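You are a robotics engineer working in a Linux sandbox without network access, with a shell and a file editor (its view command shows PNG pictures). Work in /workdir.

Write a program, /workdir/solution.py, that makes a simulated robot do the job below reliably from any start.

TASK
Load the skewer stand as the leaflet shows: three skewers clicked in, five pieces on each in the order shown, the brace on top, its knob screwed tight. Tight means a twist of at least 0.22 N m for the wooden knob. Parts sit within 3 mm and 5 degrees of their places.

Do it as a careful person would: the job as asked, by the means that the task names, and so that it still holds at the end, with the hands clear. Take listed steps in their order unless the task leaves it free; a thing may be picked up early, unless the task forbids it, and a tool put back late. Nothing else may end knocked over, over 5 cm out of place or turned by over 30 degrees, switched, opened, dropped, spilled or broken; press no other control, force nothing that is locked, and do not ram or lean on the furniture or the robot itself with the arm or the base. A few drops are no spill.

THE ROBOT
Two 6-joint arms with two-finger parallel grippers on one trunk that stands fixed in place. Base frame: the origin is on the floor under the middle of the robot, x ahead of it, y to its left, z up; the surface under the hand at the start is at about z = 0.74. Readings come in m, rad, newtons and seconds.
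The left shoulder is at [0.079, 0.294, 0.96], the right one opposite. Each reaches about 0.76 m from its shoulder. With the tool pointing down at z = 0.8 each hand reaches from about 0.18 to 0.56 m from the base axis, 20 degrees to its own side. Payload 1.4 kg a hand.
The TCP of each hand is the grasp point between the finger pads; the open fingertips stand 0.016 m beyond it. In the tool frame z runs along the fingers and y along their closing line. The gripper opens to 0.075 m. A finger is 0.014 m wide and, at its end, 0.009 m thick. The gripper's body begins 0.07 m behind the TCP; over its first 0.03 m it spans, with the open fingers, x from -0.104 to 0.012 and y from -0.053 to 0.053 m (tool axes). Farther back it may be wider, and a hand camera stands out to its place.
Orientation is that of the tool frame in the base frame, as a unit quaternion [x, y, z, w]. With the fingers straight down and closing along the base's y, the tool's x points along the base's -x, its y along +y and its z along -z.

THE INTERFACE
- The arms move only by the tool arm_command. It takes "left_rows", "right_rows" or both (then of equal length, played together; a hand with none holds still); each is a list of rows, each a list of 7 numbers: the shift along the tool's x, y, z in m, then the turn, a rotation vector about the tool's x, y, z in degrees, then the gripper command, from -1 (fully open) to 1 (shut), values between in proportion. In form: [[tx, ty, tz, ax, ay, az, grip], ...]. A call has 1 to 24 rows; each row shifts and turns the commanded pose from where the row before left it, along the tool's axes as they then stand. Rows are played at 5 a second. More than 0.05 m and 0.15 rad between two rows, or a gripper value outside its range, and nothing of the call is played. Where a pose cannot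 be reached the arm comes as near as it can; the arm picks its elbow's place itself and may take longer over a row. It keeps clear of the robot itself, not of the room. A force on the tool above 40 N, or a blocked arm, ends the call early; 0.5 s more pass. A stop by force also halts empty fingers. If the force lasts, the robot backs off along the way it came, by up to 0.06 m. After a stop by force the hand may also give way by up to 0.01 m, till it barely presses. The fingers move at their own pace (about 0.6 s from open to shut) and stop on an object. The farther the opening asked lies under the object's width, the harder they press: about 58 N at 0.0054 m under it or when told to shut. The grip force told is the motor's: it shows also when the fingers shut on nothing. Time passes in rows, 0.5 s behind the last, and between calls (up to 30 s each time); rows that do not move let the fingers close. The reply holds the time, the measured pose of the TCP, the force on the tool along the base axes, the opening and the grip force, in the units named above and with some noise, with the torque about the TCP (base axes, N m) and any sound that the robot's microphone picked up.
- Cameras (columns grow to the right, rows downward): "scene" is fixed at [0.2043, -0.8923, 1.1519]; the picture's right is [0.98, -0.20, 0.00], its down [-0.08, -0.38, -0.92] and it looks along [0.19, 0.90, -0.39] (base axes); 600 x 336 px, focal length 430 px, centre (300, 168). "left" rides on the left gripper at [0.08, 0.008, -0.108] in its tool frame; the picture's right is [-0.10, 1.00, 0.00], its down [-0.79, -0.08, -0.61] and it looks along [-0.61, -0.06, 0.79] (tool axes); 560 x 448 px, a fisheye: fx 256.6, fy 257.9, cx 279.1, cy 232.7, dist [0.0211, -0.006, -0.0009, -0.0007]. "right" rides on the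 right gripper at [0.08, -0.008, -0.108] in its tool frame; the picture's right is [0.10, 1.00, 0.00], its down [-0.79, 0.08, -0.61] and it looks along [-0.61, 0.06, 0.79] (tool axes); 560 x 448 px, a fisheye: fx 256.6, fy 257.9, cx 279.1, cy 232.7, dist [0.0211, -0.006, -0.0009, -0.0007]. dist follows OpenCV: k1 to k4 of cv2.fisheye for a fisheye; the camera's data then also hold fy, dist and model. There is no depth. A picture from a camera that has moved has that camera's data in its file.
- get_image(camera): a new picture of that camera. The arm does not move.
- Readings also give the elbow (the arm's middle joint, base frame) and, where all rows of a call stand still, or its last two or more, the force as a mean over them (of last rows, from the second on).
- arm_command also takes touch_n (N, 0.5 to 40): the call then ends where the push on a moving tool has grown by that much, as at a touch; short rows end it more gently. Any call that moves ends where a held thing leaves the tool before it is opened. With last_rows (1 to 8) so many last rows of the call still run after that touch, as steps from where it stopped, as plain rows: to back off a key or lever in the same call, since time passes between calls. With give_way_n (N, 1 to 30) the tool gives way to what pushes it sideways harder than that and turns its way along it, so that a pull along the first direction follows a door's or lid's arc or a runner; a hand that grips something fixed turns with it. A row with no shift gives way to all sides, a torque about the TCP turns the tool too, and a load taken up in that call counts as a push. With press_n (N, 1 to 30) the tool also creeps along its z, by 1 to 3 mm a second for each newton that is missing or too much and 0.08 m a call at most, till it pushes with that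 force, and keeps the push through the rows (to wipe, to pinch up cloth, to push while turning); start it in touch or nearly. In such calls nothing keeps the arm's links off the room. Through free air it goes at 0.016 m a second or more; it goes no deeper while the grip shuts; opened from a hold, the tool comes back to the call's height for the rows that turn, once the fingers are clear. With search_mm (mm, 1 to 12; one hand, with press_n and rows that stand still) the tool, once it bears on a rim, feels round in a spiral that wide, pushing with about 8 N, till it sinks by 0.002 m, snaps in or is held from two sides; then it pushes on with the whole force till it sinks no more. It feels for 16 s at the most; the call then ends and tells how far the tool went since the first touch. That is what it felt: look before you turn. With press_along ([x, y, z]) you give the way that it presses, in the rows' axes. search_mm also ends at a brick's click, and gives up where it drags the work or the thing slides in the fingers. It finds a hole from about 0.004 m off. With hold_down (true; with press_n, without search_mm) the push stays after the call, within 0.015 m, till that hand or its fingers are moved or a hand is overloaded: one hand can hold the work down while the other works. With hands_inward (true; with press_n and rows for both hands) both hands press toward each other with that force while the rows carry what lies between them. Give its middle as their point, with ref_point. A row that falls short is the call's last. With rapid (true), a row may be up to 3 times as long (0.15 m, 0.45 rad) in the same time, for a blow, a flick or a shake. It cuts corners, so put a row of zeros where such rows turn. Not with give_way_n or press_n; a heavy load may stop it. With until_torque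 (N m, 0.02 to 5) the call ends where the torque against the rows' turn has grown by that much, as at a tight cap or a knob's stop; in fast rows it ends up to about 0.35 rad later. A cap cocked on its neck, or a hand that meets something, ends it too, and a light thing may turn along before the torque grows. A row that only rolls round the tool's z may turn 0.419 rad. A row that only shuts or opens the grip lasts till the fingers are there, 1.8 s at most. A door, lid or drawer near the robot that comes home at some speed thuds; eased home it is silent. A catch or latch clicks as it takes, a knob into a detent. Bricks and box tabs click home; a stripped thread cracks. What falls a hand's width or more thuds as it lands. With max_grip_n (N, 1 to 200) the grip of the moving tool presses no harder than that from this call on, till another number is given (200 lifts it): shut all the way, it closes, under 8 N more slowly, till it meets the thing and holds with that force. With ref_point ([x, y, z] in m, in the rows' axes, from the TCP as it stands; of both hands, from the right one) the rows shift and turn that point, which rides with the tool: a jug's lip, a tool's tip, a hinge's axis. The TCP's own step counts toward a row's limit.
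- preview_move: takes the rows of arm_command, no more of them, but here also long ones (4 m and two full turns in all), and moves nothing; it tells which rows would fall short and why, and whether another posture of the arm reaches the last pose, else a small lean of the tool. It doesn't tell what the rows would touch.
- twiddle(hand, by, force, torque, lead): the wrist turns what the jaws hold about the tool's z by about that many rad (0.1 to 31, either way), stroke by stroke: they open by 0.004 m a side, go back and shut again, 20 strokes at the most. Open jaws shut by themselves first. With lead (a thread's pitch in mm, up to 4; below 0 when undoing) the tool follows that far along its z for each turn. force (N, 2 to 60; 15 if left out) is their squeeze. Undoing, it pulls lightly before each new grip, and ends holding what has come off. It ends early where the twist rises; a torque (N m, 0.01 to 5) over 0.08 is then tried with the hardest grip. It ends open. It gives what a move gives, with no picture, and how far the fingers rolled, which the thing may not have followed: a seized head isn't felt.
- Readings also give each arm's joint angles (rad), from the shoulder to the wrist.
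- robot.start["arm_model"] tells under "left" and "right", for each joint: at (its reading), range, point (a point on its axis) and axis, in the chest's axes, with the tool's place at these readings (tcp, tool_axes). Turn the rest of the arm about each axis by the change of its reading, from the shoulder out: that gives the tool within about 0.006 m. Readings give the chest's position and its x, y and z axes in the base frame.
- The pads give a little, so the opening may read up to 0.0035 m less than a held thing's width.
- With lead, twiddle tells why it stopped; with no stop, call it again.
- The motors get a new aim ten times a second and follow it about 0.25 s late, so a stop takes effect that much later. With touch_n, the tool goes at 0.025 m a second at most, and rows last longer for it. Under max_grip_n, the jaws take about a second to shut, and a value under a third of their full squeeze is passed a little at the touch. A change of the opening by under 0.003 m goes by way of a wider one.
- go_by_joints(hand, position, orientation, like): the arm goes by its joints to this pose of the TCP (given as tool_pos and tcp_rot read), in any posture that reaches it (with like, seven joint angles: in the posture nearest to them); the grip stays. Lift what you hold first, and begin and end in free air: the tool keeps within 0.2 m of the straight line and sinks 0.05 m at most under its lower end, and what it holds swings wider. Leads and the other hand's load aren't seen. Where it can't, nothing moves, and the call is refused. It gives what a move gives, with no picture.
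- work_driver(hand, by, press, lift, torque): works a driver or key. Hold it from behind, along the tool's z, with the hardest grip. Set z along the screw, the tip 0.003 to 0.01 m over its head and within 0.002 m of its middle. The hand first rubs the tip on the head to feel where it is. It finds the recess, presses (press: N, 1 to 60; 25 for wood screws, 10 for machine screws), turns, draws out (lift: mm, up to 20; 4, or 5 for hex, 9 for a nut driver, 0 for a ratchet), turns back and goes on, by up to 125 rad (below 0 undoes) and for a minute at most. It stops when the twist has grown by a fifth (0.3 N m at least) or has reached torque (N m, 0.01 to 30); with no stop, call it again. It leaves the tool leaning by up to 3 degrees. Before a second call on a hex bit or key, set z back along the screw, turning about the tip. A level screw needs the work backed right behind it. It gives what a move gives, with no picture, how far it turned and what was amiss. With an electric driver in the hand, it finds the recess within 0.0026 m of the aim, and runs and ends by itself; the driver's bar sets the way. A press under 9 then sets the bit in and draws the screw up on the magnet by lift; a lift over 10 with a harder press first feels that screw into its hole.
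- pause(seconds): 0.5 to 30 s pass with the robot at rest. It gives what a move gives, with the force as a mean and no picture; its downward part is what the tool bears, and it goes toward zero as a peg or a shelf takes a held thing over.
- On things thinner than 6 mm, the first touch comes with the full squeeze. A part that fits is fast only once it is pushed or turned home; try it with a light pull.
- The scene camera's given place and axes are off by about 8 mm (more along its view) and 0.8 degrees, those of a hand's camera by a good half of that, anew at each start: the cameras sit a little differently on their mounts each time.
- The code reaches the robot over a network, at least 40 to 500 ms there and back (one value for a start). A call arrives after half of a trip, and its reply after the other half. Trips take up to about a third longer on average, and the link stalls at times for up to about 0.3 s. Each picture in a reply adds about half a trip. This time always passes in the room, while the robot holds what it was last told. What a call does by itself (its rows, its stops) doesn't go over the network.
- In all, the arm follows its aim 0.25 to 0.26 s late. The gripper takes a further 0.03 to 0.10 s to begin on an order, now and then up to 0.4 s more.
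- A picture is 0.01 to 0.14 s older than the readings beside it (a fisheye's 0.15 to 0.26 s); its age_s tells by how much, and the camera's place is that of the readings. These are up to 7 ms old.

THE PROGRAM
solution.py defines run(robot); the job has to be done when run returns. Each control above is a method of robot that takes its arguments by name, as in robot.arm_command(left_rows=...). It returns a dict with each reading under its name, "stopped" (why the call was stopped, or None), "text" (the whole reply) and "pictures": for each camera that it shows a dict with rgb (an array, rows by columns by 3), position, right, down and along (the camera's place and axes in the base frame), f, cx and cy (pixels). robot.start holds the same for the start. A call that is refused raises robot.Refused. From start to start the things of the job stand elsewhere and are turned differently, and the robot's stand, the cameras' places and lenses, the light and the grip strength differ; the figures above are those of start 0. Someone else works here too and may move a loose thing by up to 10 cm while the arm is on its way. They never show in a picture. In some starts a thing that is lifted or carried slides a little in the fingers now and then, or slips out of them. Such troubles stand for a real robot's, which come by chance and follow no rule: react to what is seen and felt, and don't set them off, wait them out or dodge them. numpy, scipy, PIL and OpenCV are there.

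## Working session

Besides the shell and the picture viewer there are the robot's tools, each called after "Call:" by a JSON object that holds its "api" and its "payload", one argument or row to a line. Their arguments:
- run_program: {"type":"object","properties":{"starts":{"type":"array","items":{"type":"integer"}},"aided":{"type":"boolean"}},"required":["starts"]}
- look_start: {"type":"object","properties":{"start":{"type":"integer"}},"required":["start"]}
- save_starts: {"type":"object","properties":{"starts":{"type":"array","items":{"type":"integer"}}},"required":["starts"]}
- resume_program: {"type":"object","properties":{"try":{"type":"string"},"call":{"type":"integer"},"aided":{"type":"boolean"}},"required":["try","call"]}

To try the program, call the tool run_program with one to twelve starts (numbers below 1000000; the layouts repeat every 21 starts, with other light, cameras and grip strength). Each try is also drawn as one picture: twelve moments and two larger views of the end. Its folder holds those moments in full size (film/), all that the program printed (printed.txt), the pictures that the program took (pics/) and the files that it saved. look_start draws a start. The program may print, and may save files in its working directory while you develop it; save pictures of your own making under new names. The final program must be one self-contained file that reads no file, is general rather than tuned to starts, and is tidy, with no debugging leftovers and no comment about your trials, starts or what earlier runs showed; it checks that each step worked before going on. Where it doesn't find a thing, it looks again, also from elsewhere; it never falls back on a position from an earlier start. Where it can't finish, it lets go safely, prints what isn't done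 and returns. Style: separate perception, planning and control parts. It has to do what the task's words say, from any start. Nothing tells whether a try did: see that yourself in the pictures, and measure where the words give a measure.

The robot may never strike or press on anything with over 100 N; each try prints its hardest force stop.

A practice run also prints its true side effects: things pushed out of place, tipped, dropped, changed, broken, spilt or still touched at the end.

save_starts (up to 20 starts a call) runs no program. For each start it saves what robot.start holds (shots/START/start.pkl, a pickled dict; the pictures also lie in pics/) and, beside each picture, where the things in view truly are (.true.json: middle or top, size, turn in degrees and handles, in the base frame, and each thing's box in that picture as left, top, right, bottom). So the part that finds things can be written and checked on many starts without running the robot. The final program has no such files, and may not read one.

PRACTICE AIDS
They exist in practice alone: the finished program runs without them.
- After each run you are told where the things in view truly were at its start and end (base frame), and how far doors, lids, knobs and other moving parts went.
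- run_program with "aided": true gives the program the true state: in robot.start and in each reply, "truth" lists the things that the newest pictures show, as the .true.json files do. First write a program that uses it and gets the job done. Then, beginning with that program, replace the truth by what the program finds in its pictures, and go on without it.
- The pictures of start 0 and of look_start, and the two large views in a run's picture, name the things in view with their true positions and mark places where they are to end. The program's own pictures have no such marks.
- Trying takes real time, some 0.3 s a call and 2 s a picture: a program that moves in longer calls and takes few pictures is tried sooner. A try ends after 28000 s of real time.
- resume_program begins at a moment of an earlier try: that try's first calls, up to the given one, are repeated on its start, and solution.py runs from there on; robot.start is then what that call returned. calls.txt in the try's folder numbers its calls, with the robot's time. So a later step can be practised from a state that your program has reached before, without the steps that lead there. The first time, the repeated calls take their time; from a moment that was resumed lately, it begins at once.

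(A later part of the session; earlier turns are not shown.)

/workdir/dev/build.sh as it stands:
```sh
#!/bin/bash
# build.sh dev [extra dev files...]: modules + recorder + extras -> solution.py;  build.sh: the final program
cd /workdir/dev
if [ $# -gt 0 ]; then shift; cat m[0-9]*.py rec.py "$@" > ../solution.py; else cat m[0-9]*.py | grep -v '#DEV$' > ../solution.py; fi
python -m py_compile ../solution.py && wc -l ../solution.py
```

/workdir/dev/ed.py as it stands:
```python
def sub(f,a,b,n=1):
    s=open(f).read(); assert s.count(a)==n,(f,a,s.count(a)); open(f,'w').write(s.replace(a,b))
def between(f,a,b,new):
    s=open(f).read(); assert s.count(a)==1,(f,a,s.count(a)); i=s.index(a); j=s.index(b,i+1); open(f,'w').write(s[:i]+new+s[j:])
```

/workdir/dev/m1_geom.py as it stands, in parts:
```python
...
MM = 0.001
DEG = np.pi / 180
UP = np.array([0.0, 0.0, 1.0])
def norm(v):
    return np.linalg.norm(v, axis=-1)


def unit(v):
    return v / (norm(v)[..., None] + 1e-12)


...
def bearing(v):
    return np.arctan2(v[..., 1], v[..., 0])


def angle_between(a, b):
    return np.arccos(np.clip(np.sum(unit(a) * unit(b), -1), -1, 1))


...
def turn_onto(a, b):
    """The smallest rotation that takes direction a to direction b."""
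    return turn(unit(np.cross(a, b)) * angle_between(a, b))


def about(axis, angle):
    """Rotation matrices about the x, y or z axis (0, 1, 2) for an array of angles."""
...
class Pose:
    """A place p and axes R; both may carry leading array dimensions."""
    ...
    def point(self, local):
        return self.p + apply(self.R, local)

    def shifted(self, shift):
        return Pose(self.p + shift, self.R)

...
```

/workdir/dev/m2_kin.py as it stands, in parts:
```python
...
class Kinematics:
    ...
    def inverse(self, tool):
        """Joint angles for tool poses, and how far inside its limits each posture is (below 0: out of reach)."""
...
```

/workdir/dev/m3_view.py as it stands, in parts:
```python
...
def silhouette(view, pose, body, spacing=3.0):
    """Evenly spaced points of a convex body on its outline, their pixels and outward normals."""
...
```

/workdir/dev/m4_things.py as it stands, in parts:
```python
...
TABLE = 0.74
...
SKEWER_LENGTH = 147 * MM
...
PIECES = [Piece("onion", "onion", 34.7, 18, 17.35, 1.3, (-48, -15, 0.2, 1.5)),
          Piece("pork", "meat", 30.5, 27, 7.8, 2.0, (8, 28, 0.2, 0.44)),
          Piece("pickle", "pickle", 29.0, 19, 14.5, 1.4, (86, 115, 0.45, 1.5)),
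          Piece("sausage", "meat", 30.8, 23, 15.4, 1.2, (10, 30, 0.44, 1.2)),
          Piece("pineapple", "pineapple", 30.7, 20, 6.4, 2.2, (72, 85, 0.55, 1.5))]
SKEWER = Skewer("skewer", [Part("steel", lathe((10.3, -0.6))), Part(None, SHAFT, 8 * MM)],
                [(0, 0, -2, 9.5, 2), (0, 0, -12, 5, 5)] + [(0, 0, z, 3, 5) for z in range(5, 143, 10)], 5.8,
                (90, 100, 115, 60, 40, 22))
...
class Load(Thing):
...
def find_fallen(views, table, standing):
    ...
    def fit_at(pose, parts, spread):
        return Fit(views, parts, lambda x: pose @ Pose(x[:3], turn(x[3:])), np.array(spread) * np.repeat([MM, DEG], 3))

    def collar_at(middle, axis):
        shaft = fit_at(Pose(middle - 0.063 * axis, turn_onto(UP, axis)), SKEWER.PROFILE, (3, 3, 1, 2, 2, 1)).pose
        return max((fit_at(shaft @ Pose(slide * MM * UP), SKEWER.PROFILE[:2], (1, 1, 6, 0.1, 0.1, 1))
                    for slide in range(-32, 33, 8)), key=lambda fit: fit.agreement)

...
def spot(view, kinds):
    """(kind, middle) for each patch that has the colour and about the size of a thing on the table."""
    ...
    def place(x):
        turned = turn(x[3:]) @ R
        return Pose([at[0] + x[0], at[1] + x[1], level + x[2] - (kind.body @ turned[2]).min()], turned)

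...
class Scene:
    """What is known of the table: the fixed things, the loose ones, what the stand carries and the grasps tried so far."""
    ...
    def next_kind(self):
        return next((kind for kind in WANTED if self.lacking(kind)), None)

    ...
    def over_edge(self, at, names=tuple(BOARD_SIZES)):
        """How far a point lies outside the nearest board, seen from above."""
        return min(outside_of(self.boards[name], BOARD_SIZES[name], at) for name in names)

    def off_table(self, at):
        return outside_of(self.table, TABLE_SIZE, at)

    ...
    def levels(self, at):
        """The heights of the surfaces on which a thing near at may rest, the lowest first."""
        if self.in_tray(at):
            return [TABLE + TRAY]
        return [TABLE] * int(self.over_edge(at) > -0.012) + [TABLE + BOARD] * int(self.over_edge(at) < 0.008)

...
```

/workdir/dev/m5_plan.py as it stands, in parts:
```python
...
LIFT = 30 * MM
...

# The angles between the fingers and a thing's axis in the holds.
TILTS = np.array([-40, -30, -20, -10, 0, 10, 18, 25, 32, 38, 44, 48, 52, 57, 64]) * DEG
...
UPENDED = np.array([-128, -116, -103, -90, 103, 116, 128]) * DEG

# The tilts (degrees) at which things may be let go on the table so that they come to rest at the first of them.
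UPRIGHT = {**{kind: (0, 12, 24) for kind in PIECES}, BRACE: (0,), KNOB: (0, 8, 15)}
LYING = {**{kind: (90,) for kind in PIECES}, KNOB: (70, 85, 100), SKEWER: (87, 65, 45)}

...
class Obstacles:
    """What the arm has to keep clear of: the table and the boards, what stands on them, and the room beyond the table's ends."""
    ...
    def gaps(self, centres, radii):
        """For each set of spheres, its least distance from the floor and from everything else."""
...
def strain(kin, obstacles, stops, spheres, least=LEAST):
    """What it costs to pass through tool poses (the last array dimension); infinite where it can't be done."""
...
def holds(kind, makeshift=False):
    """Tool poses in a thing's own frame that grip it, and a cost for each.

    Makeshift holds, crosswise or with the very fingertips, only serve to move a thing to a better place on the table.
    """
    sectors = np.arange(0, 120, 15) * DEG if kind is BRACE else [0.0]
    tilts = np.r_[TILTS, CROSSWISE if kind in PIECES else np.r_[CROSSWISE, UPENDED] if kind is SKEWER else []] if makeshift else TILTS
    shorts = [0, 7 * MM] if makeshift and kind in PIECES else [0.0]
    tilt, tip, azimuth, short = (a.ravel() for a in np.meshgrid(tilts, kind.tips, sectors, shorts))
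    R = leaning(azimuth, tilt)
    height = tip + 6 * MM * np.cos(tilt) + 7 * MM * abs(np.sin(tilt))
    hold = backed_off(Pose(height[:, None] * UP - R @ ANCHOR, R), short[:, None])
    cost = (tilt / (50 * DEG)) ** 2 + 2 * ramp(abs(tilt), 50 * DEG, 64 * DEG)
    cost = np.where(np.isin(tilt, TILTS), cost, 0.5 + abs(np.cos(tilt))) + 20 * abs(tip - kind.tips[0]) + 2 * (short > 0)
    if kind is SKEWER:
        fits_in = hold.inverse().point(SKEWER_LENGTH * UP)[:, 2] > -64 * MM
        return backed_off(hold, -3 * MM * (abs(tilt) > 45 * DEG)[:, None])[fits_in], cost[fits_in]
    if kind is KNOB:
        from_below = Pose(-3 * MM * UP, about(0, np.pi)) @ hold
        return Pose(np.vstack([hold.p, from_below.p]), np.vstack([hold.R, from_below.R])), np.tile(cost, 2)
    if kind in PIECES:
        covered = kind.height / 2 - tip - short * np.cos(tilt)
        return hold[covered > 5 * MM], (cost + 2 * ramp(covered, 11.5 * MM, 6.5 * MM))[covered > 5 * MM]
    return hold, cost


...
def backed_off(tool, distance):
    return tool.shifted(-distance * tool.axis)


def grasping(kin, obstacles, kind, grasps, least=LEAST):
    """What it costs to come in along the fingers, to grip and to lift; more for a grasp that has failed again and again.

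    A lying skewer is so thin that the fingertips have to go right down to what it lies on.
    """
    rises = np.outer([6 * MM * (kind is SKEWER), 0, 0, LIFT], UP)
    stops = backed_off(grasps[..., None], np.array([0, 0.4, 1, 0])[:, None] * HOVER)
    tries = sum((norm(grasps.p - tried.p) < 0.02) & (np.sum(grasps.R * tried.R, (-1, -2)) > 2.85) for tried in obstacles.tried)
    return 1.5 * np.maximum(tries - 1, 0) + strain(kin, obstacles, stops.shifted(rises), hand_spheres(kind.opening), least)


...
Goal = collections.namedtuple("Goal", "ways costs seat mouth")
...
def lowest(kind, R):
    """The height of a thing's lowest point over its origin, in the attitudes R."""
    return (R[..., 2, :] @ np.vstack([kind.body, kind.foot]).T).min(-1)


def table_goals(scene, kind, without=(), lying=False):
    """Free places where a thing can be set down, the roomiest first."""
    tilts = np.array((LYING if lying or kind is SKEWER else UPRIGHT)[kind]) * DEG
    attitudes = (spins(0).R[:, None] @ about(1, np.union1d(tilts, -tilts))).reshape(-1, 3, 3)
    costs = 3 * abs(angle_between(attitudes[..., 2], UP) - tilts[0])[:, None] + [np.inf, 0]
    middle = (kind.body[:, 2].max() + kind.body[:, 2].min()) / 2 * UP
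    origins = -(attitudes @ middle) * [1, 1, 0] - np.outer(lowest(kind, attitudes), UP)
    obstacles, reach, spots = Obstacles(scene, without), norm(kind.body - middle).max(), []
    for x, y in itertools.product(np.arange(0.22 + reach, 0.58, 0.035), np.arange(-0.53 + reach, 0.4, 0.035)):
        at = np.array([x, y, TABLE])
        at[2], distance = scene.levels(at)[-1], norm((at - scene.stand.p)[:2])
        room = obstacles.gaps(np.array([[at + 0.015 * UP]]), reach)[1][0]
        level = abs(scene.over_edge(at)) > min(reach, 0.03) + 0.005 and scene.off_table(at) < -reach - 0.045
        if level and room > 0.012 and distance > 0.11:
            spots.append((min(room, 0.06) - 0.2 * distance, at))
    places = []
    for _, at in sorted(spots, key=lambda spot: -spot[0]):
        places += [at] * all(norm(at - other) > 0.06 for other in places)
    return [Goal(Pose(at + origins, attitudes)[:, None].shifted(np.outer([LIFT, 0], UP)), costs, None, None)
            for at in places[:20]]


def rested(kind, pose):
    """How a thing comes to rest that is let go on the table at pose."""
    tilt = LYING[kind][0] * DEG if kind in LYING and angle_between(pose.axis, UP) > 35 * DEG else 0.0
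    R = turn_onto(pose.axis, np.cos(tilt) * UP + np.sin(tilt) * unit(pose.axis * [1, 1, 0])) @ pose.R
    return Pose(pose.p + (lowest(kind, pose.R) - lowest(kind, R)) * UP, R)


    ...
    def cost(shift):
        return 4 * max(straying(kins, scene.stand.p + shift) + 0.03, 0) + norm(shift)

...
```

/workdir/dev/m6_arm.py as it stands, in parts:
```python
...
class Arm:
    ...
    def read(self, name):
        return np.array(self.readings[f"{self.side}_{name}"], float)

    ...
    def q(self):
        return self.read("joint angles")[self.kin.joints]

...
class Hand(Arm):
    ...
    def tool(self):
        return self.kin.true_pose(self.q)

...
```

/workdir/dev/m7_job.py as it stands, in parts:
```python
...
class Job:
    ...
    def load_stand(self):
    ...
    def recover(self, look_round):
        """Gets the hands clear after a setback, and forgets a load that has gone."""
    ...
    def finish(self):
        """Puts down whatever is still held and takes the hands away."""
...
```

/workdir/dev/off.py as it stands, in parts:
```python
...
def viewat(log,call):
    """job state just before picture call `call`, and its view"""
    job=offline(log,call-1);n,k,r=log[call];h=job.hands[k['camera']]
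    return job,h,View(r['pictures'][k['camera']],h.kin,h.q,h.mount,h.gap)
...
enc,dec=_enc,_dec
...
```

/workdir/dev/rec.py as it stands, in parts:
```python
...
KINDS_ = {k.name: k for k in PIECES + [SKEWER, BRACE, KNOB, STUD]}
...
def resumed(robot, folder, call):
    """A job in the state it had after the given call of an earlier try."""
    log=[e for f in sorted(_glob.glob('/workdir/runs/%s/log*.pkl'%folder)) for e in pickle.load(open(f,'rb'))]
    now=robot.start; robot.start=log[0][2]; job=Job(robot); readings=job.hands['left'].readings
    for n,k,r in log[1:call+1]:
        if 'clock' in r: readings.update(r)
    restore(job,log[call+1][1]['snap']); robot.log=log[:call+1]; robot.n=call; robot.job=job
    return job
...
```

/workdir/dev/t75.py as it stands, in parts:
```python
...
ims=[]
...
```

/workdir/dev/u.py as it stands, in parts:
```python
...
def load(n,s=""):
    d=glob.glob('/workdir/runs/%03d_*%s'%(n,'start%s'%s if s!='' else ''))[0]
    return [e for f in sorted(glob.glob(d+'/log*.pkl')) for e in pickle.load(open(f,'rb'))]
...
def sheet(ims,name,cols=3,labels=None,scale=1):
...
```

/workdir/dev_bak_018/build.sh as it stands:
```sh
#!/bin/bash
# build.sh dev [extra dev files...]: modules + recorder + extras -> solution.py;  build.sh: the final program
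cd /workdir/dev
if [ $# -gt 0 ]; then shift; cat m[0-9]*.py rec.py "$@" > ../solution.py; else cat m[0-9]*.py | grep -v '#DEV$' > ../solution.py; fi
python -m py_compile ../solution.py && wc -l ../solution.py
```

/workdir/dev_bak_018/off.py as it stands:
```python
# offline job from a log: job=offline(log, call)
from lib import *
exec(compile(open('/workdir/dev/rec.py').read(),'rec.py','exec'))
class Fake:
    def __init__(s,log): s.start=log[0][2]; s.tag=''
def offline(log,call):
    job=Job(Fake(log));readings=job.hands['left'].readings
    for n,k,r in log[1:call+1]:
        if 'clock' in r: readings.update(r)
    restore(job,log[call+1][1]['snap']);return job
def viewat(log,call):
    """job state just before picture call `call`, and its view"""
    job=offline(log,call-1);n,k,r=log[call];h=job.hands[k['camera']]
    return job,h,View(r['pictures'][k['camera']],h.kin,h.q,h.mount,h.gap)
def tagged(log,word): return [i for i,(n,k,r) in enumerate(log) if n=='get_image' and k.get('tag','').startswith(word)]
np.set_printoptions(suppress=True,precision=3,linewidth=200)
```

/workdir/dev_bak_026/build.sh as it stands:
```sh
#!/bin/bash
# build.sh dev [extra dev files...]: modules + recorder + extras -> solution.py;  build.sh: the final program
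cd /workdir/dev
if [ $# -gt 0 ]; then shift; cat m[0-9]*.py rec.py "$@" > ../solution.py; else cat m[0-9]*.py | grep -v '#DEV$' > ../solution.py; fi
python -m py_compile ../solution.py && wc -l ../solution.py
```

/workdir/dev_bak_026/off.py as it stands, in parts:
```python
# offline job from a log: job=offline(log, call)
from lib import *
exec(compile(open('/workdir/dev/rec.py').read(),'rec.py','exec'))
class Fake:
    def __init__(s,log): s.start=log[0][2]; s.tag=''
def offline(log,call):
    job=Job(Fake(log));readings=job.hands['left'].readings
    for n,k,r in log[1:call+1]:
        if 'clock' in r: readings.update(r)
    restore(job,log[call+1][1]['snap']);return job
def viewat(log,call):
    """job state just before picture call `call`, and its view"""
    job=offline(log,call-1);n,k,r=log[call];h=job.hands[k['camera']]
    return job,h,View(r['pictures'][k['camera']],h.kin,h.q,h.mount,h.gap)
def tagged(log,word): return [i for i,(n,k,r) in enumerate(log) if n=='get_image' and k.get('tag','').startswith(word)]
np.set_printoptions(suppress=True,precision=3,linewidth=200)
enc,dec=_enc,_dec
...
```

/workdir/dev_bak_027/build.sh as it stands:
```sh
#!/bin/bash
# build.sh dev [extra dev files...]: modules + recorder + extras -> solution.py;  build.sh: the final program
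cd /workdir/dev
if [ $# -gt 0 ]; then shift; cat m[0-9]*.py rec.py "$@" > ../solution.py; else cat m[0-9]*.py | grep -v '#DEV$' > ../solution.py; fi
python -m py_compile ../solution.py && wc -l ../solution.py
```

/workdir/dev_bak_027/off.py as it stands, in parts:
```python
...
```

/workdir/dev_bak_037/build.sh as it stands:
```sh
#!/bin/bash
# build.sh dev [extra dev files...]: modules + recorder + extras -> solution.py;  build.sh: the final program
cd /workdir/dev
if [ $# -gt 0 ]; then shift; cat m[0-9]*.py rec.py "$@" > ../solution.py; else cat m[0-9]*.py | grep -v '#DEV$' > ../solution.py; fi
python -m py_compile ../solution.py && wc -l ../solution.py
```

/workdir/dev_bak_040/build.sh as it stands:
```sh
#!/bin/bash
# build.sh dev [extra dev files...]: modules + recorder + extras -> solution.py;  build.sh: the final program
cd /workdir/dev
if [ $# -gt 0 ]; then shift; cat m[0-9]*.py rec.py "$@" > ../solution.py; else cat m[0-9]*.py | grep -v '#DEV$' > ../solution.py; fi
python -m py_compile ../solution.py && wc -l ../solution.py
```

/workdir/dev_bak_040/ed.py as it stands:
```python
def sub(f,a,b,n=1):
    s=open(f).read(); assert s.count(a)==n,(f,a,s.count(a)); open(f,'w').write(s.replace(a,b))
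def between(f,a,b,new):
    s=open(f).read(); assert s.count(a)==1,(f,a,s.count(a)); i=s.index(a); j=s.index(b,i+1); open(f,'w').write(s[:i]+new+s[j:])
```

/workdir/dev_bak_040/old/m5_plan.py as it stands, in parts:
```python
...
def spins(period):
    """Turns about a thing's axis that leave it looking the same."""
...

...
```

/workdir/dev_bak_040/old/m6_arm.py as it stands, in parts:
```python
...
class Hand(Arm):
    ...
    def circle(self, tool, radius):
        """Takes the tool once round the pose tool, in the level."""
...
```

View /workdir/v/a.png

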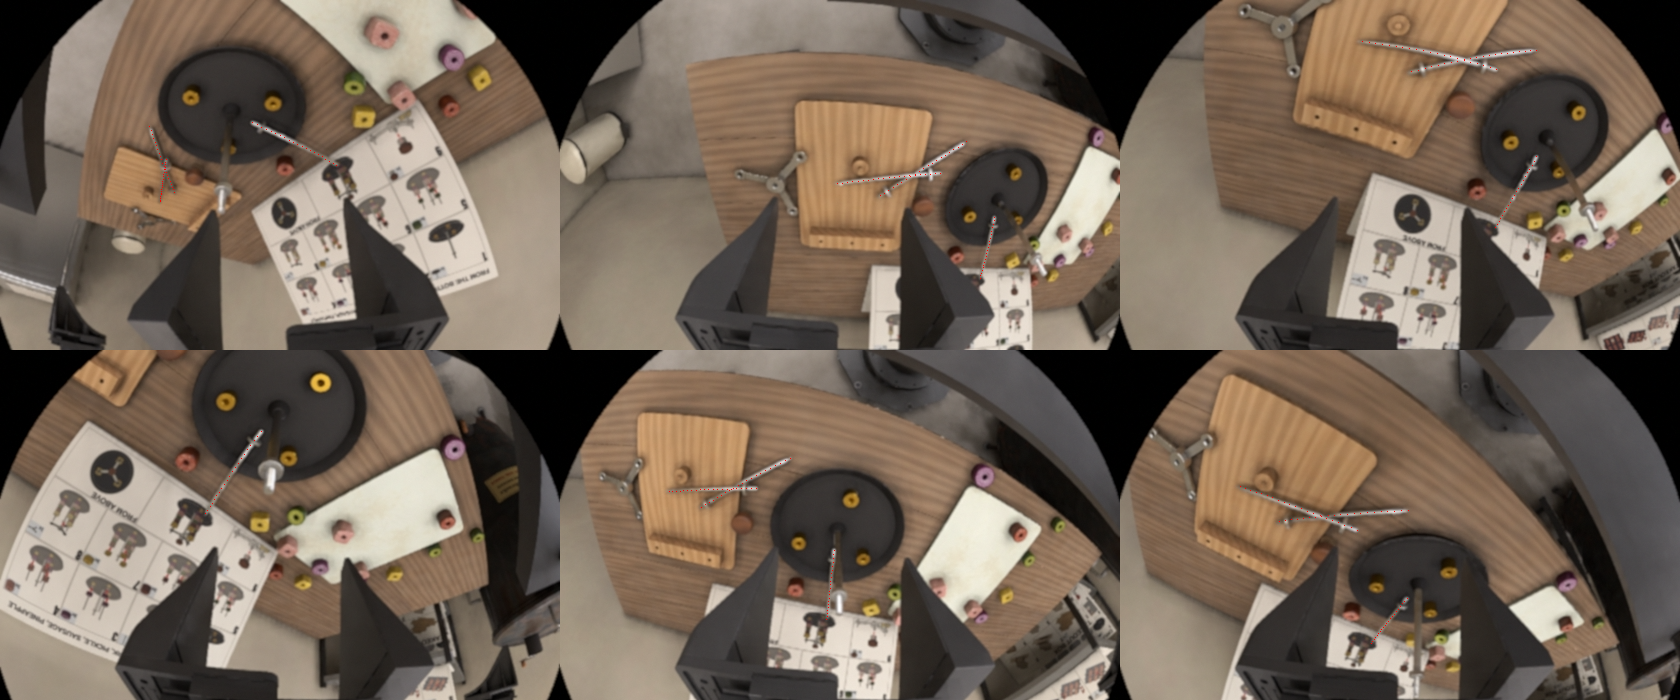

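```bash
cd /workdir/dev; cat > _e.py <<'EOF'
from ed import *
f='m5_plan.py'
between(f,'def table_goals(','def rested(','''def free_places(scene, obstacles, reach):
    """Places on the table or on a board with level room for reach all round, the roomiest first."""
    spots, places = [], []
    for x, y in itertools.product(np.arange(0.22 + reach, 0.58, 0.035), np.arange(-0.53 + reach, 0.4, 0.035)):
        at = np.array([x, y, TABLE])
        at[2], distance = scene.levels(at)[-1], norm((at - scene.stand.p)[:2])
        room = obstacles.gaps(np.array([[at + 0.015 * UP]]), reach)[1][0]
        level = abs(scene.over_edge(at)) > min(reach, 0.03) + 0.005 and scene.off_table(at) < -reach - 0.045
        if level and room > 0.012 and distance > 0.11:
            spots.append((min(room, 0.06) - 0.2 * distance, at))
    for _, at in sorted(spots, key=lambda spot: -spot[0]):
        places += [at] * all(norm(at - other) > 0.06 for other in places)
    return places[:20]


def table_goals(scene, kind, without=(), lying=False):
    """The ways to set a thing down at each free place. A skewer needs room only along the line on which it will lie."""
    tilts = np.array((LYING if lying or kind is SKEWER else UPRIGHT)[kind]) * DEG
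    attitudes = (spins(0).R[:, None] @ about(1, np.union1d(tilts, -tilts))).reshape(-1, 3, 3)
    costs = 3 * abs(angle_between(attitudes[..., 2], UP) - tilts[0])[:, None] + [np.inf, 0]
    middle = (kind.body[:, 2].max() + kind.body[:, 2].min()) / 2 * UP
    origins = -(attitudes @ middle) * [1, 1, 0] - np.outer(lowest(kind, attitudes), UP)
    obstacles, goals = Obstacles(scene, without), []
    for at in free_places(scene, obstacles, 0.025 if kind is SKEWER else norm(kind.body - middle).max()):
        clear = np.ones(len(attitudes), bool)
        if kind is SKEWER:
            lines = at + 0.012 * UP + unit(attitudes[:, None, :, 2] * [1, 1, 0]) * np.linspace(-0.09, 0.09, 13)[:, None]
            floor, rest = obstacles.gaps(lines, 0.009)
            clear = (floor > 0) & (rest > 0.008) & (scene.off_table(lines).max(-1) < -0.04)
        if clear.any():
            ways = Pose(at + origins, attitudes)[clear][:, None].shifted(np.outer([LIFT, 0], UP))
            goals.append(Goal(ways, costs[clear], None, None))
    return goals


''')
sub(f,'''    tilts = np.r_[TILTS, CROSSWISE if kind in PIECES else np.r_[CROSSWISE, UPENDED] if kind is SKEWER else []] if makeshift else TILTS
''','''    tilts = np.r_[TILTS, CROSSWISE.get(kind, ()) if makeshift else ()] * DEG
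''')
sub(f,"np.where(np.isin(tilt, TILTS), cost,","np.where(np.isin(tilt, np.array(TILTS) * DEG), cost,")
between(f,"# The angles between the fingers","# The tilts (degrees) at which",'''# The angles (degrees) between the fingers and a thing's axis in the holds.
TILTS = (-40, -30, -20, -10, 0, 10, 18, 25, 32, 38, 44, 48, 52, 57, 64)
CROSSWISE = {**{kind: (-77, -64, -52, 77, 90) for kind in PIECES}, SKEWER: (-116, -103, -90, -77, -64, -52, 77, 90, 103, 116, 128)}

''')
EOF
python3 _e.py; grep -n "TILTS" m*.py; sed -i "s/^            print('  ',side,\['%.0f@.*$//" _a.py; python3 _a.py | grep -v line
```

```text
m5_plan.py:12:TILTS = (-40, -30, -20, -10, 0, 10, 18, 25, 32, 38, 44, 48, 52, 57, 64)
m5_plan.py:157:    tilts = np.r_[TILTS, CROSSWISE.get(kind, ()) if makeshift else ()] * DEG
m5_plan.py:164:    cost = np.where(np.isin(tilt, np.array(TILTS) * DEG), cost, 0.5 + abs(np.cos(tilt))) + 20 * abs(tip - kind.tips[0]) + 2 * (short > 0)
436 [ 396.457 -140.651  758.015] [-0.208  0.977  0.05 ]
     detour ('left', 'cost 1.51', 'tilt 47 hold -40 at 99', array([630.512, 388.894, 750.317]), array([-0.965, -0.258,  0.052])) 1.4s 12
438 [ 386.148 -164.335  761.19 ] [0.153 0.982 0.111]
     detour ('left', 'cost 1.92', 'tilt 44 hold -40 at 109', array([490.512, 141.106, 760.317]), array([-0.965,  0.258,  0.052])) 2.2s 9
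7 [ 490.947 -110.145  757.814] [0.971 0.204 0.121]
     detour ('right', 'cost 2.67', 'tilt 57 hold 116 at 95', array([ 350.   , -327.   ,  760.317]), array([-0.   , -0.999,  0.052])) 1.9s 10
7 [ 398.818 -273.547  762.605] [ 0.256 -0.963 -0.084]
     detour ('right', 'cost 6.02', 'tilt 17 hold 103 at 28', array([333.381,  38.381, 760.317]), array([0.706, 0.706, 0.052])) 1.4s 10
7 [ 433.137 -327.135  759.945] [-0.633  0.768 -0.103]
     detour ('left', 'cost 2.60', 'tilt 44 hold -52 at 107', array([490.512, 176.106, 760.317]), array([-0.965,  0.258,  0.052])) 1.0s 10
```

```bash
cd /workdir/dev; cat > _e.py <<'EOF'
from ed import *
f='m5_plan.py'
sub(f,"SKEWER: (87, 65, 45)","SKEWER: (93, 86, 70, 45)")
sub(f,'''    A lying skewer is so thin that the fingertips have to go right down to what it lies on.
    """
    rises = np.outer([6 * MM * (kind is SKEWER), 0, 0, LIFT], UP)
''','''    A lying skewer is so thin that both fingertips have to go right down to what it lies on.
    """
    rises = np.outer([6 * MM * (kind is SKEWER), 0, 0, LIFT], UP)
    uneven = 8 * abs(grasps.R[..., 2, 1]) * (kind is SKEWER)
''')
sub(f,"return 1.5 * np.maximum(tries - 1, 0) + strain(","return 1.5 * np.maximum(tries - 1, 0) + uneven + strain(")
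sub(f,'''    cost = np.where(np.isin(tilt, np.array(TILTS) * DEG), cost, 0.5 + abs(np.cos(tilt))) + 20 * abs(tip - kind.tips[0]) + 2 * (short > 0)
''','''    cost = np.where(np.isin(tilt, np.array(TILTS) * DEG), cost, 0.5 + abs(np.cos(tilt)))
    cost += 20 * abs(tip - kind.tips[0]) + 2 * (short > 0)
''')
sub('m4_things.py',"        shaft = fit_at(Pose(middle - 0.063 * axis, turn_onto(UP, axis)), SKEWER.PROFILE, (3, 3, 1, 2, 2, 1)).pose\n",
"""        R = about(2, bearing(axis)) @ about(1, angle_between(axis, UP))
        shaft = fit_at(Pose(middle - 0.063 * axis, R), SKEWER.PROFILE, (3, 3, 1, 2, 2, 1)).pose
""")
EOF
python3 _e.py; rm cache/sk_*; python3 _a.py | grep -v line; cat > x_res.py <<'EOF'
def main(robot):
    import json
    folder,call,upto=json.load(open('/workdir/dev/res.json'))
    job=resumed(robot,folder,call)
    for h in job.hands.values(): h.__dict__.setdefault('retries',0)
    lacking=Scene.next_kind.fget
    class Done(Exception): pass
    adv=job.advance
    def advance():
        if upto and not job.scene.lacking(KINDS_[upto]): raise Done()
        adv()
    job.advance=advance
    try:
        job.recover(True);job.load_stand()
    except Done: print('DONE with',upto)
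    except Setback as s: print('Giving up',s)
    job.finish()
EOF
sed -n 1,90p ../runs/041_start436/printed.txt | grep -nE "^\[|Setback|search|left the tool" | head; grep -nE "^(6[0-9]|70) " ../runs/041_start436/calls.txt | cut -c1-150
```

```text
436 [ 396.388 -140.625  758.207] [-0.207  0.977  0.047]
     detour ('right', 'cost 7.33', 'tilt 15 hold 90 at 97', array([ 420.   , -327.078,  760.317]), array([-0.   , -0.998,  0.07 ])) 3.0s 12
438 [ 386.327 -163.865  761.016] [0.152 0.982 0.113]
     detour ('right', 'cost 5.95', 'tilt 7 hold 77 at 122', array([ 490.   , -292.078,  760.317]), array([-0.   , -0.998,  0.07 ])) 3.5s 9
7 [ 490.965 -110.15   757.8  ] [0.971 0.204 0.121]
     detour ('right', 'cost 9.62', 'tilt 25 hold 103 at 28', array([333.436,  38.436, 760.317]), array([0.705, 0.705, 0.07 ])) 1.8s 10
7 [ 398.783 -273.539  762.671] [ 0.255 -0.964 -0.082]
     detour ('right', 'cost 11.31', 'tilt 18 hold 103 at 28', array([333.436,  38.436, 760.317]), array([0.705, 0.705, 0.07 ])) 1.1s 10
7 [ 435.821 -330.6    760.914] [-0.631  0.768 -0.107]
     detour ('right', 'cost 3.45', 'tilt 19 hold -77 at 122', array([436.564, 141.564, 760.317]), array([-0.705, -0.705,  0.07 ])) 2.2s 10
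19:[24 26s] skewer right [ 493.42 -401.31  774.5 ] to [ 438.22 -172.29  770.5 ] cost 0.04 tilt 10 hold 10
56:[57 75s] skewer right [ 502.33 -346.93  774.5 ] to [ 343.55 -114.61  770.5 ] cost 0.05 tilt 10 hold 10
62:    > 65 stopped in row 14 (right hand): the held thing left the tool; the commanded pose is now the measured one
63:Setback with the skewer: it slipped out of the jaws
81:search 91 12 {'skewer': 1, 'onion': 3, 'pork': 3, 'pickle': 3, 'sausage': 3, 'pineapple': 3, 'brace': 1, 'knob': 1}
82:[91 122s] skewer right [ 485.02 -455.95  774.5 ] to [440.36 -61.02 770.51] cost 0.08 tilt 10 hold 10
60:60 82.7 s arm_command
61:61 84.4 s arm_command
62:62 84.5 s get_image
63:63 85.5 s arm_command
64:64 87.1 s arm_command
65:65 91.0 s arm_command
66:66 94.7 s arm_command
67:67 96.2 s arm_command
68:68 96.3 s get_image
69:69 98.4 s arm_command
70:70 98.5 s get_image
```

```bash
cd /workdir/dev; echo '["041_start436",66,"skewer"]' > res.json; python3 - <<'EOF'
s=open('/workdir/dev/x_res.py').read().replace("    import json\n    folder,call,upto=json.load(open('/workdir/dev/res.json'))\n","    folder,call,upto=RES_\n").replace("    lacking=Scene.next_kind.fget\n","")
open('/workdir/dev/x_res.py','w').write(s)
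open('/workdir/dev/res.sh','w').write('''#!/bin/bash
# res.sh folder call kind
cd /workdir/dev; echo "RES_=('$1',$2,'$3')" > _res.py; ./build.sh dev _res.py x_res.py
''')
EOF
chmod +x res.sh; rm res.json; ./res.sh 041_start436 66 skewer
```

```text
2590 ../solution.py
```

Call:
{"api": "resume_program", "payload": {
  "try": "041_start436",
  "call": 66
}}

```text
start 436: the program ran to its end; ended at 631 s after 407 calls; force stops 0; side effects: none; picture: runs/042_start436/film.png
truly, at the start (base frame, m): skewer stand middle [0.413, -0.118, 0.831], turned -91.0 degrees; three-armed brace middle [0.339, -0.378, 0.773], turned -99.0 degrees; red onion piece middle [0.503, 0.165, 0.759], turned 98.0 degrees; red onion piece middle [0.474, 0.036, 0.757], turned 46.0 degrees; red onion piece middle [0.503, 0.226, 0.759], turned 153.0 degrees; pork cube middle [0.367, 0.267, 0.759], turned -64.0 degrees; pork cube middle [0.546, 0.053, 0.763], turned -123.0 degrees; pork cube middle [0.553, -0.014, 0.753], turned 2.0 degrees; pickle chunk middle [0.276, 0.273, 0.749], turned -110.0 degrees; pickle chunk middle [0.641, 0.255, 0.749], turned 62.0 degrees; pickle chunk middle [0.505, 0.293, 0.749], turned 66.0 degrees; smoked sausage chunk middle [0.431, 0.201, 0.761], turned -35.0 degrees; smoked sausage chunk middle [0.347, 0.188, 0.761], turned -68.0 degrees; smoked sausage chunk middle [0.447, 0.315, 0.751], turned -78.0 degrees; pineapple chunk middle [0.631, 0.173, 0.75], turned 102.0 degrees; pineapple chunk middle [0.244, 0.188, 0.75], turned -153.0 degrees
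truly, at the end (base frame, m): skewer stand middle [0.413, -0.118, 0.831], turned -91.0 degrees; three-armed brace middle [0.339, -0.379, 0.773], turned -97.0 degrees; red onion piece middle [0.503, 0.165, 0.759], turned 98.0 degrees; red onion piece middle [0.474, 0.036, 0.757], turned 47.0 degrees; red onion piece middle [0.503, 0.226, 0.759], turned 153.0 degrees; pork cube middle [0.367, 0.267, 0.759], turned -64.0 degrees; pork cube middle [0.546, 0.053, 0.763], turned -123.0 degrees; pork cube middle [0.553, -0.014, 0.753], turned 2.0 degrees; pickle chunk middle [0.276, 0.273, 0.749], turned -110.0 degrees; pickle chunk middle [0.641, 0.255, 0.749], turned 62.0 degrees; pickle chunk middle [0.505, 0.293, 0.749], turned 66.0 degrees; smoked sausage chunk middle [0.431, 0.201, 0.761], turned -35.0 degrees; smoked sausage chunk middle [0.347, 0.188, 0.761], turned -68.0 degrees; smoked sausage chunk middle [0.447, 0.315, 0.751], turned -78.0 degrees; pineapple chunk middle [0.631, 0.173, 0.75], turned 102.0 degrees; pineapple chunk middle [0.244, 0.188, 0.75], turned -153.0 degrees
0.58
    miss [-0.05 -0.09] height 13.1 lean 0.5
      aim [-0.05 -0.09] twist 0.0 height 13.1
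    dipped 1.7 off [1.88 2.23] F [-0.4 -0.5 -1.2]
    lowered 22.1 of 28.0 off [2.53 3.  ] F [-0.3  0.2  0.1] gap 4.1
    lowered 26.4 of 28.0 off [3.61 4.27] F [ 0.1  1.7 -1.3] gap 4.1
    lowered 26.9 of 28.0 off [3.42 4.05] F [ 0.9  2.3 -1. ] gap 4.1
    in hand [26.68 -6.65 12.76] [-4.64  2.73  0.49] agree 0.32
    stand [2.86 1.55 1.44] [ 0.65  0.41 -0.05] agree 0.57
    miss [-11.75  -0.44] height 11.3 lean 4.6
      aim [-2.56 -0.61] twist 0.0 height 13.8
      aim [-0.92  1.82] twist 0.0 height 13.3
      aim [-0.89  0.72] twist 0.0 height 12.0
    in hand [74.21  1.91  7.42] [ 1.29  1.73 -0.57] agree 0.34
    stand [1.99 3.15 0.16] [0.87 0.56 0.05] agree 0.58
    miss [1.45 6.78] height 13.1 lean 0.8
      aim [1.45 6.78] twist 0.0 height 13.1
      aim [0.09 0.22] twist 0.0 height 10.2
    in hand [77.03  1.62  6.5 ] [ 0.94  3.98 -0.54] agree 0.36
    stand [2.27 2.32 0.56] [0.7  0.44 0.01] agree 0.58
    miss [-1.07 -1.39] height 9.9 lean 2.2
      aim [-1.07 -1.39] twist 0.0 height 9.9
      aim [-0.09 -0.92] twist 0.0 height 10.3
      aim [-0.39  0.35] twist 0.0 height 10.5
    dipped 5.8 off [ 0.34 -0.1 ] F [-0.1  0.9  0.5]
    lowered 28.0 of 28.0 off [-0.4 -1. ] F [-0.6  0.   0.3] gap 4.1
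    lowered 28.4 of 28.0 off [-0.38 -0.97] F [-1.1 -0.8 -0.4] gap 4.1
Setback with the skewer: it doesn't go on
    in hand [ 5.2   2.17 18.09] [ 1.39 -0.61 -0.08] agree 0.36
    set down [0.22 1.31 2.37]
[450 595s] skewer right [386.46 153.15 760.25] to [440.29 -61.08 770.51] cost 1.56 tilt 53 hold -40
    ways ['92: 0.78']
    examine [ 0.62 -2.05 -1.56] tilt 92 agree 0.78
    at [-2.89  3.   -0.1 ] [ 0.14 -0.04  0.63] agree 0.73 short [5.08 3.7  1.1 ]
    gap 4.5 held [ 4.02 -3.28  1.73]
    in hand [34.71 -5.81  9.75] [-3.87  3.29  0.6 ] agree 0.26
    stand [2.52 1.66 0.91] [0.62 0.41 0.02] agree 0.61
    miss [12.88 11.52] height 46.8 lean 1.6
      aim [ 0.95 -1.  ] twist 0.0 height 6.4
    in hand [-0.46  0.09 -0.2 ] [-0.37 -0.23 -0.05] agree 0.00
    stand [1.7  3.43 0.22] [0.69 0.44 0.06] agree 0.57
    miss [0.09 0.76] height 7.0 lean 0.0
      aim [0.09 0.76] twist 0.0 height 7.0
    dipped 1.1 off [0.6  0.09] F [-1.3  2.2  2.1]
    > 468 heard: snap
    lowered 14.3 of 28.0 off [ 2.67 -1.67] F [-1.6  1.3  5. ] gap 4.5
    stand [1.32 4.61 1.13] [0.83 0.47 0.21] agree 0.63
    shows [-0.2   0.04 -0.58] [ 0.08  0.1  -0.15] agree 0.84
DONE with skewer
```

```bash
cd /workdir/dev; grep -vE "^      aim|^    (stand|new|line|lowered|dipped|miss)" ../runs/042_start436/printed.txt | cut -c1-170 | head -150
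```

```text
    > 80 heard: thud
    follow stand [-0.42 -0.04  0.  ] [0.49, 0.43, 0.43, 0.45, 0.47, 0.49, 0.47, 0.42, 0.42, 0.42, 0.42]
search 91 12 {'skewer': 2, 'onion': 3, 'pork': 3, 'pickle': 3, 'sausage': 3, 'pineapple': 3, 'brace': 1, 'knob': 1}
[91 122s] skewer right [ 485.19 -455.68  774.5 ] to [ 343.17 -114.52  770.51] cost 0.08 tilt 10 hold 10
    ways ['1: 0.70']
    examine [-3.66 -1.82  0.67] tilt 1 agree 0.70
    at [-0.52 -1.65  1.34] [-0.46  0.56  0.09] agree 0.73 short [ 1.26 -0.21  2.84]
    gap 4.8 held [ 3.12 -2.19  2.46]
    in hand [-1.22 -0.44 -3.08] [-0.56 -0.22  0.  ] agree 0.98
    in hand [-1.41 -0.44 -2.56] [-0.58 -0.25 -0.  ] agree 0.96
    in hand [-0.09 -0.02  0.04] [-0.01 -0.01  0.03] agree 0.97
    in hand [-0.06  0.01  0.12] [0.05 0.   0.01] agree 0.94
    > 122 heard: snap
    shows [-0.52 -0.2   0.41] [-0.22  0.36  0.07] agree 0.80
[125 181s] skewer right [ 424.55 -196.26  757.52] to [440.29 -61.08 770.51] cost 2.75 tilt 42 hold -40
    ways ['83: 0.43']
    examine [ 8.18 -4.74  2.57] tilt 83 agree 0.43
    at [-1.68 -1.81 -4.73] [-0.09  0.7   1.8 ] agree 0.38 short [ 2.32  0.96 -0.88]
    gap 4.1 held [ 0.67  0.14 -0.51]
    in hand [62.7  -3.15 15.53] [-1.51  0.63  0.63] agree 0.40
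    in hand [44.33 -6.11 13.42] [-4.95  3.87  0.86] agree 0.26
    in hand [47.98 -2.39 14.24] [-4.15 -0.47  0.87] agree 0.30
    in hand [49.18  0.21 15.34] [-1.33  1.5   0.27] agree 0.33
    in hand [16.75  0.17 34.35] [-0.1   0.52  0.11] agree 0.49
    in hand [46.82  1.65 16.83] [ 0.91  0.91 -0.21] agree 0.35
    in hand [28.82 -0.8  15.68] [-0.97 -1.79  0.13] agree 0.44
    in hand [50.38  2.94 25.52] [ 2.65 -2.89 -1.11] agree 0.36
    in hand [ 1.41  3.65 28.8 ] [ 2.1  -0.89 -0.13] agree 0.30
    in hand [31.7  -5.41 15.27] [-2.49  0.57  0.41] agree 0.32
    in hand [11.79  2.44  8.  ] [ 1.76 -1.8  -0.1 ] agree 0.25
    in hand [ 0.63  3.54 28.1 ] [ 2.04 -1.52 -0.12] agree 0.32
    in hand [45.31  0.33 17.23] [ 0.01  3.71 -0.07] agree 0.28
    in hand [46.28  1.85 18.77] [ 1.63 -1.5  -0.44] agree 0.25
    in hand [40.8   0.98 18.26] [ 0.37  0.96 -0.1 ] agree 0.31
    in hand [23.95 -4.84 23.88] [-2.42 -0.06  0.12] agree 0.44
    in hand [65.59  2.81 25.44] [ 1.8   4.38 -1.55] agree 0.40
    in hand [74.02  2.1   8.51] [ 1.34 -0.4  -0.71] agree 0.38
Setback with the skewer: it doesn't go on
    in hand [40.64 -1.71 16.68] [-2.1  -3.7   0.39] agree 0.26
    in hand [12.57  2.62  8.22] [ 1.88 -1.23 -0.11] agree 0.25
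    in hand [71.16  2.41  9.2 ] [ 2.05  3.44 -0.81] agree 0.29
    in hand [69.57  2.2   9.81] [ 1.63  2.15 -0.63] agree 0.30
    in hand [31.33 -8.53 13.54] [-6.27  2.37  0.77] agree 0.22
    in hand [62.97 -4.28 13.73] [ 0.2   2.27 -0.01] agree 0.29
    in hand [77.44  2.4   6.75] [ 1.99  1.94 -1.16] agree 0.37
    in hand [75.44  2.02  7.27] [ 1.11  3.23 -0.57] agree 0.38
    in hand [13.45  2.54  9.01] [ 1.83 -0.32 -0.11] agree 0.23
    in hand [74.21  2.24  8.94] [ 1.97  3.22 -0.92] agree 0.41
    in hand [70.25  2.01 10.34] [ 1.5   3.28 -0.59] agree 0.36
    in hand [45.23  0.12 17.16] [-0.68 -0.02  0.09] agree 0.30
    in hand [72.11 -4.74  9.16] [-4.18  1.14  2.03] agree 0.31
    in hand [71.54  2.38 15.17] [ 1.76  2.51 -0.96] agree 0.37
    in hand [69.52  2.04 10.54] [ 1.64  2.76 -0.62] agree 0.30
    in hand [68.53  2.36 11.69] [ 2.1   2.83 -0.81] agree 0.31
    in hand [74.51  2.11  8.34] [ 1.55  2.89 -0.72] agree 0.38
Setback with the skewer: it doesn't go on
    in hand [34.56 -6.61 15.87] [-4.07  2.59  0.61] agree 0.25
    in hand [68.97  2.62 18.14] [ 2.18  4.99 -1.22] agree 0.37
    in hand [74.07  2.22  8.08] [ 1.75  2.47 -0.76] agree 0.33
    in hand [68.54  2.73 17.74] [ 2.14  2.27 -1.35] agree 0.37
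    in hand [47.93  1.61 18.75] [ 1.27 -0.27 -0.37] agree 0.28
    in hand [70.11  2.21  9.37] [ 1.84  2.33 -0.71] agree 0.30
    in hand [69.81  2.51 16.86] [ 2.    4.75 -1.07] agree 0.35
    in hand [58.33 -3.75 13.02] [ 1.64  4.37 -0.44] agree 0.29
    in hand [77.48  2.1   6.4 ] [ 1.61  1.5  -0.88] agree 0.40
    in hand [75.08  2.09  7.43] [ 1.6   2.73 -0.75] agree 0.36
    in hand [70.51  2.35 15.97] [ 1.79  2.33 -0.98] agree 0.37
    in hand [66.86  1.22 12.89] [ 0.78  2.01 -0.36] agree 0.36
    in hand [66.47  1.35 11.76] [ 0.84  3.77 -0.38] agree 0.32
    in hand [26.68 -6.65 12.76] [-4.64  2.73  0.49] agree 0.32
    in hand [74.21  1.91  7.42] [ 1.29  1.73 -0.57] agree 0.34
    in hand [77.03  1.62  6.5 ] [ 0.94  3.98 -0.54] agree 0.36
Setback with the skewer: it doesn't go on
    in hand [ 5.2   2.17 18.09] [ 1.39 -0.61 -0.08] agree 0.36
    set down [0.22 1.31 2.37]
[450 595s] skewer right [386.46 153.15 760.25] to [440.29 -61.08 770.51] cost 1.56 tilt 53 hold -40
    ways ['92: 0.78']
    examine [ 0.62 -2.05 -1.56] tilt 92 agree 0.78
    at [-2.89  3.   -0.1 ] [ 0.14 -0.04  0.63] agree 0.73 short [5.08 3.7  1.1 ]
    gap 4.5 held [ 4.02 -3.28  1.73]
    in hand [34.71 -5.81  9.75] [-3.87  3.29  0.6 ] agree 0.26
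    in hand [-0.46  0.09 -0.2 ] [-0.37 -0.23 -0.05] agree 0.00
    > 468 heard: snap
    shows [-0.2   0.04 -0.58] [ 0.08  0.1  -0.15] agree 0.84
DONE with skewer
```

```bash
cd /workdir/dev; cat > t92.py <<'EOF'
from off import *
import sys
# skewer pictures: hover / at / over, with the pose held after each
r,s=int(sys.argv[1]),int(sys.argv[2]);log=load(r,s);ims=[];lab=[]
for c in eval(sys.argv[3]):
    job,h,v=viewat(log,c);items=[]
    after=dec(log[min(c+1,len(log)-1)][1]['snap']);ld=after['hands'][h.side]['load']
    poses=[v.tool@ld.pose] if ld else [t.pose for t in after['scene']['loose'] if t.kind is SKEWER]
    v.image=255*(v.image/255)**0.8
    for p in poses: items+=[(silhouette(v,p,q.body,6)[1],(255,0,0)) for q in SKEWER.PROFILE]
    im=cv2.resize(v.image.astype(np.uint8),None,fx=1.5,fy=1.5,interpolation=cv2.INTER_CUBIC)
    for uv,col in items:
        for u in uv:
            if np.all(abs(u)<3000): cv2.circle(im,(int((u[0]+.5)*1.5),int((u[1]+.5)*1.5)),1,col,-1)
    ims.append(im[:600,130:710]);lab.append('%d %s'%(c,log[c][1]['tag']))
sheet(ims,'a',3,lab)
EOF
python3 - <<'EOF'
from off import *
log=load(42,436);print([(i,k['tag']) for i,(n,k,r) in enumerate(log) if n=='get_image' and (124<i<150 or i>440)])
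EOF
```

```text
[(125, 'done skewer'), (127, 'hover skewer'), (131, 'at skewer'), (137, 'over skewer'), (141, 'over skewer'), (148, 'over skewer'), (447, 'set down skewer'), (452, 'hover skewer'), (457, 'at skewer'), (464, 'over skewer'), (466, 'over skewer'), (471, 'done skewer')]
```

```bash
cd /workdir/dev; python3 t92.py 42 436 "[127,131,137,452,457,466]"
```

```text
(no output)
```

View /workdir/v/a.png

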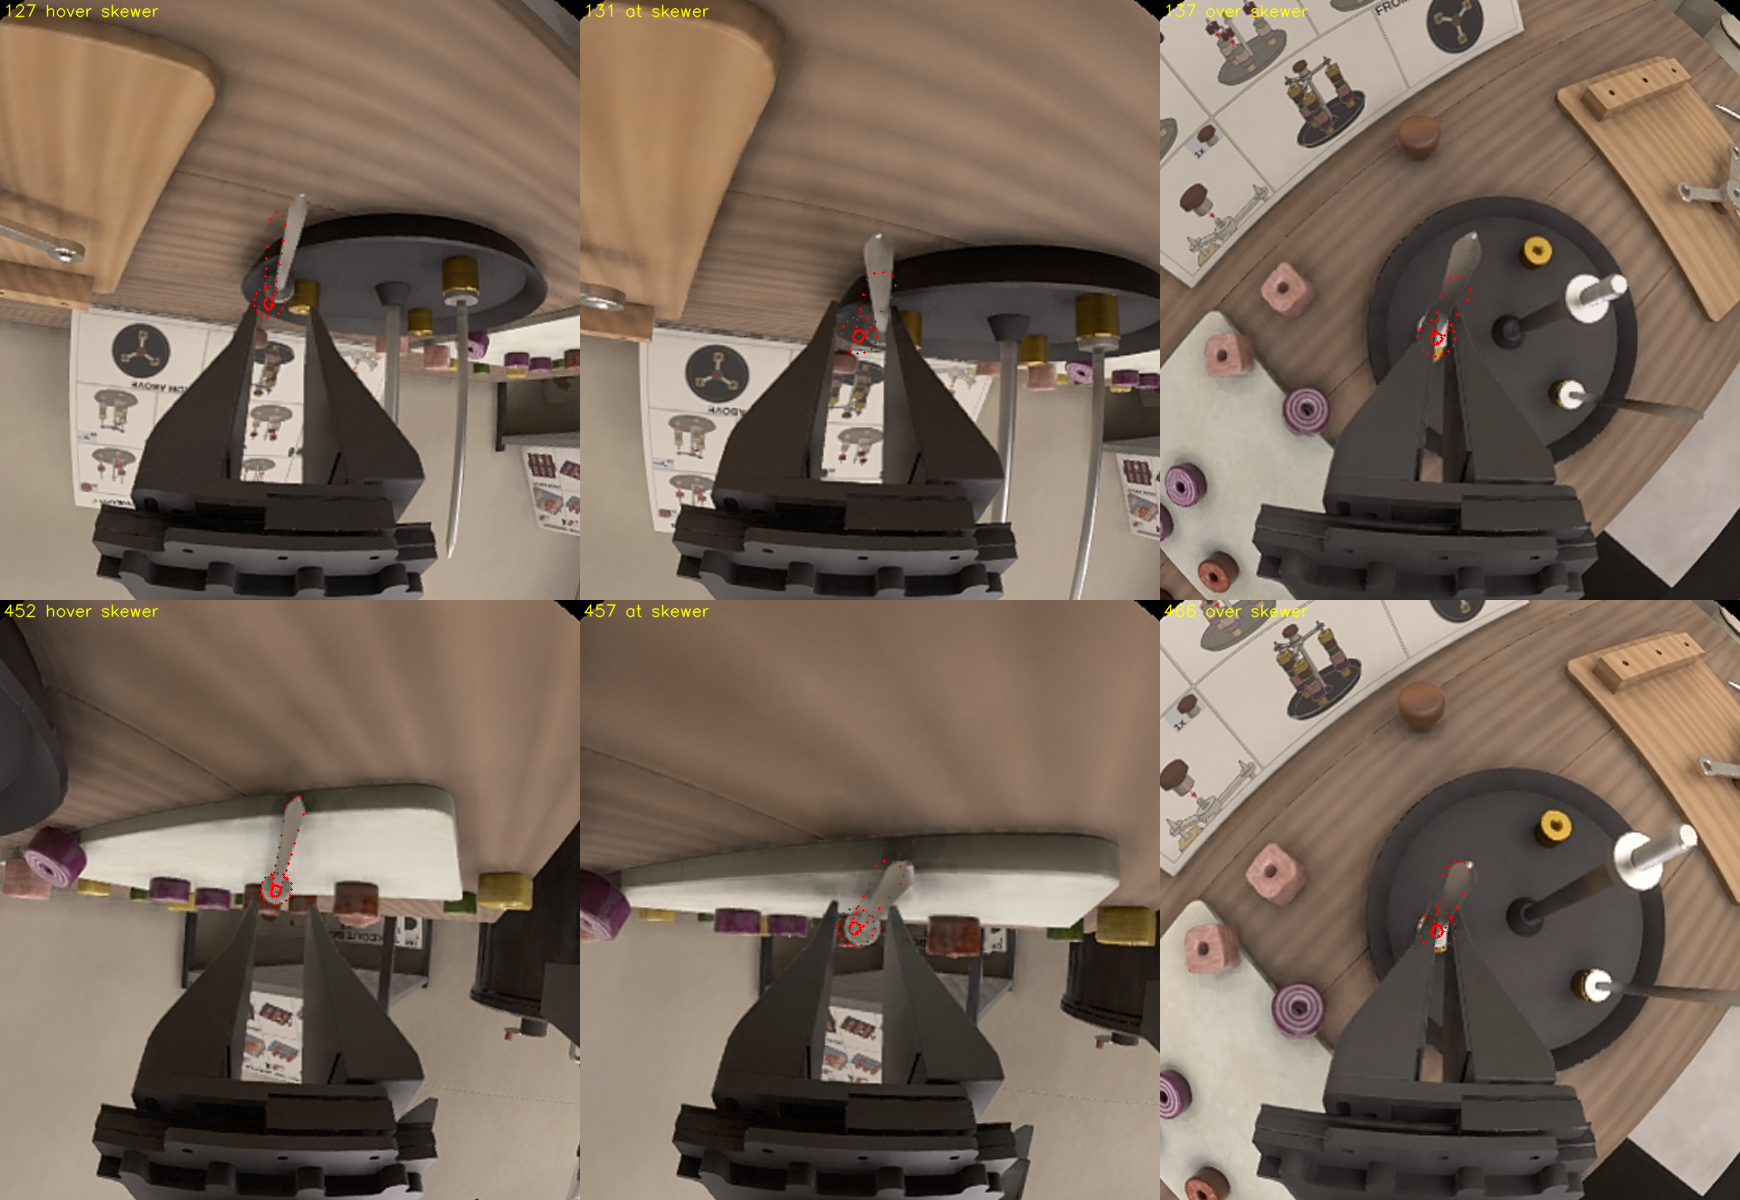

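```bash
cd /workdir/dev; cat > _e.py <<'EOF'
from ed import *
f='m5_plan.py'
sub(f,'''        fits_in = hold.inverse().point(SKEWER_LENGTH * UP)[:, 2] > -64 * MM
        return backed_off(hold, -3 * MM * (abs(tilt) > 45 * DEG)[:, None])[fits_in], cost[fits_in]
''','''        tip_clear = hold.inverse().point(SKEWER_LENGTH * UP)[:, 2] > -64 * MM
        usable = tip_clear & (abs(tilt - END_ON) > 30 * DEG)
        return backed_off(hold, -3 * MM * (abs(tilt) > 45 * DEG)[:, None])[usable], cost[usable]
''')
sub(f,"SKEWER: (-116, -103, -90, -77, -64, -52, 77, 90, 103, 116, 128)}\n","SKEWER: (-116, -103, -90, -77, 77, 90, 103, 116, 128)}\n# At this angle the camera looks along the thing's axis, and the fingers hide its far end.\nEND_ON = -38 * DEG\n")
EOF
python3 _e.py; grep -hE "^\[.*skewer" ../runs/0[34]*/printed.txt | grep -oE "hold -?[0-9]+" | sort | uniq -c;  ./res.sh 041_start436 66 skewer
```

```text
      1 hold -30
      2 hold -40
     56 hold 10
     33 hold 18
     34 hold 25
      1 hold 48
2593 ../solution.py
```

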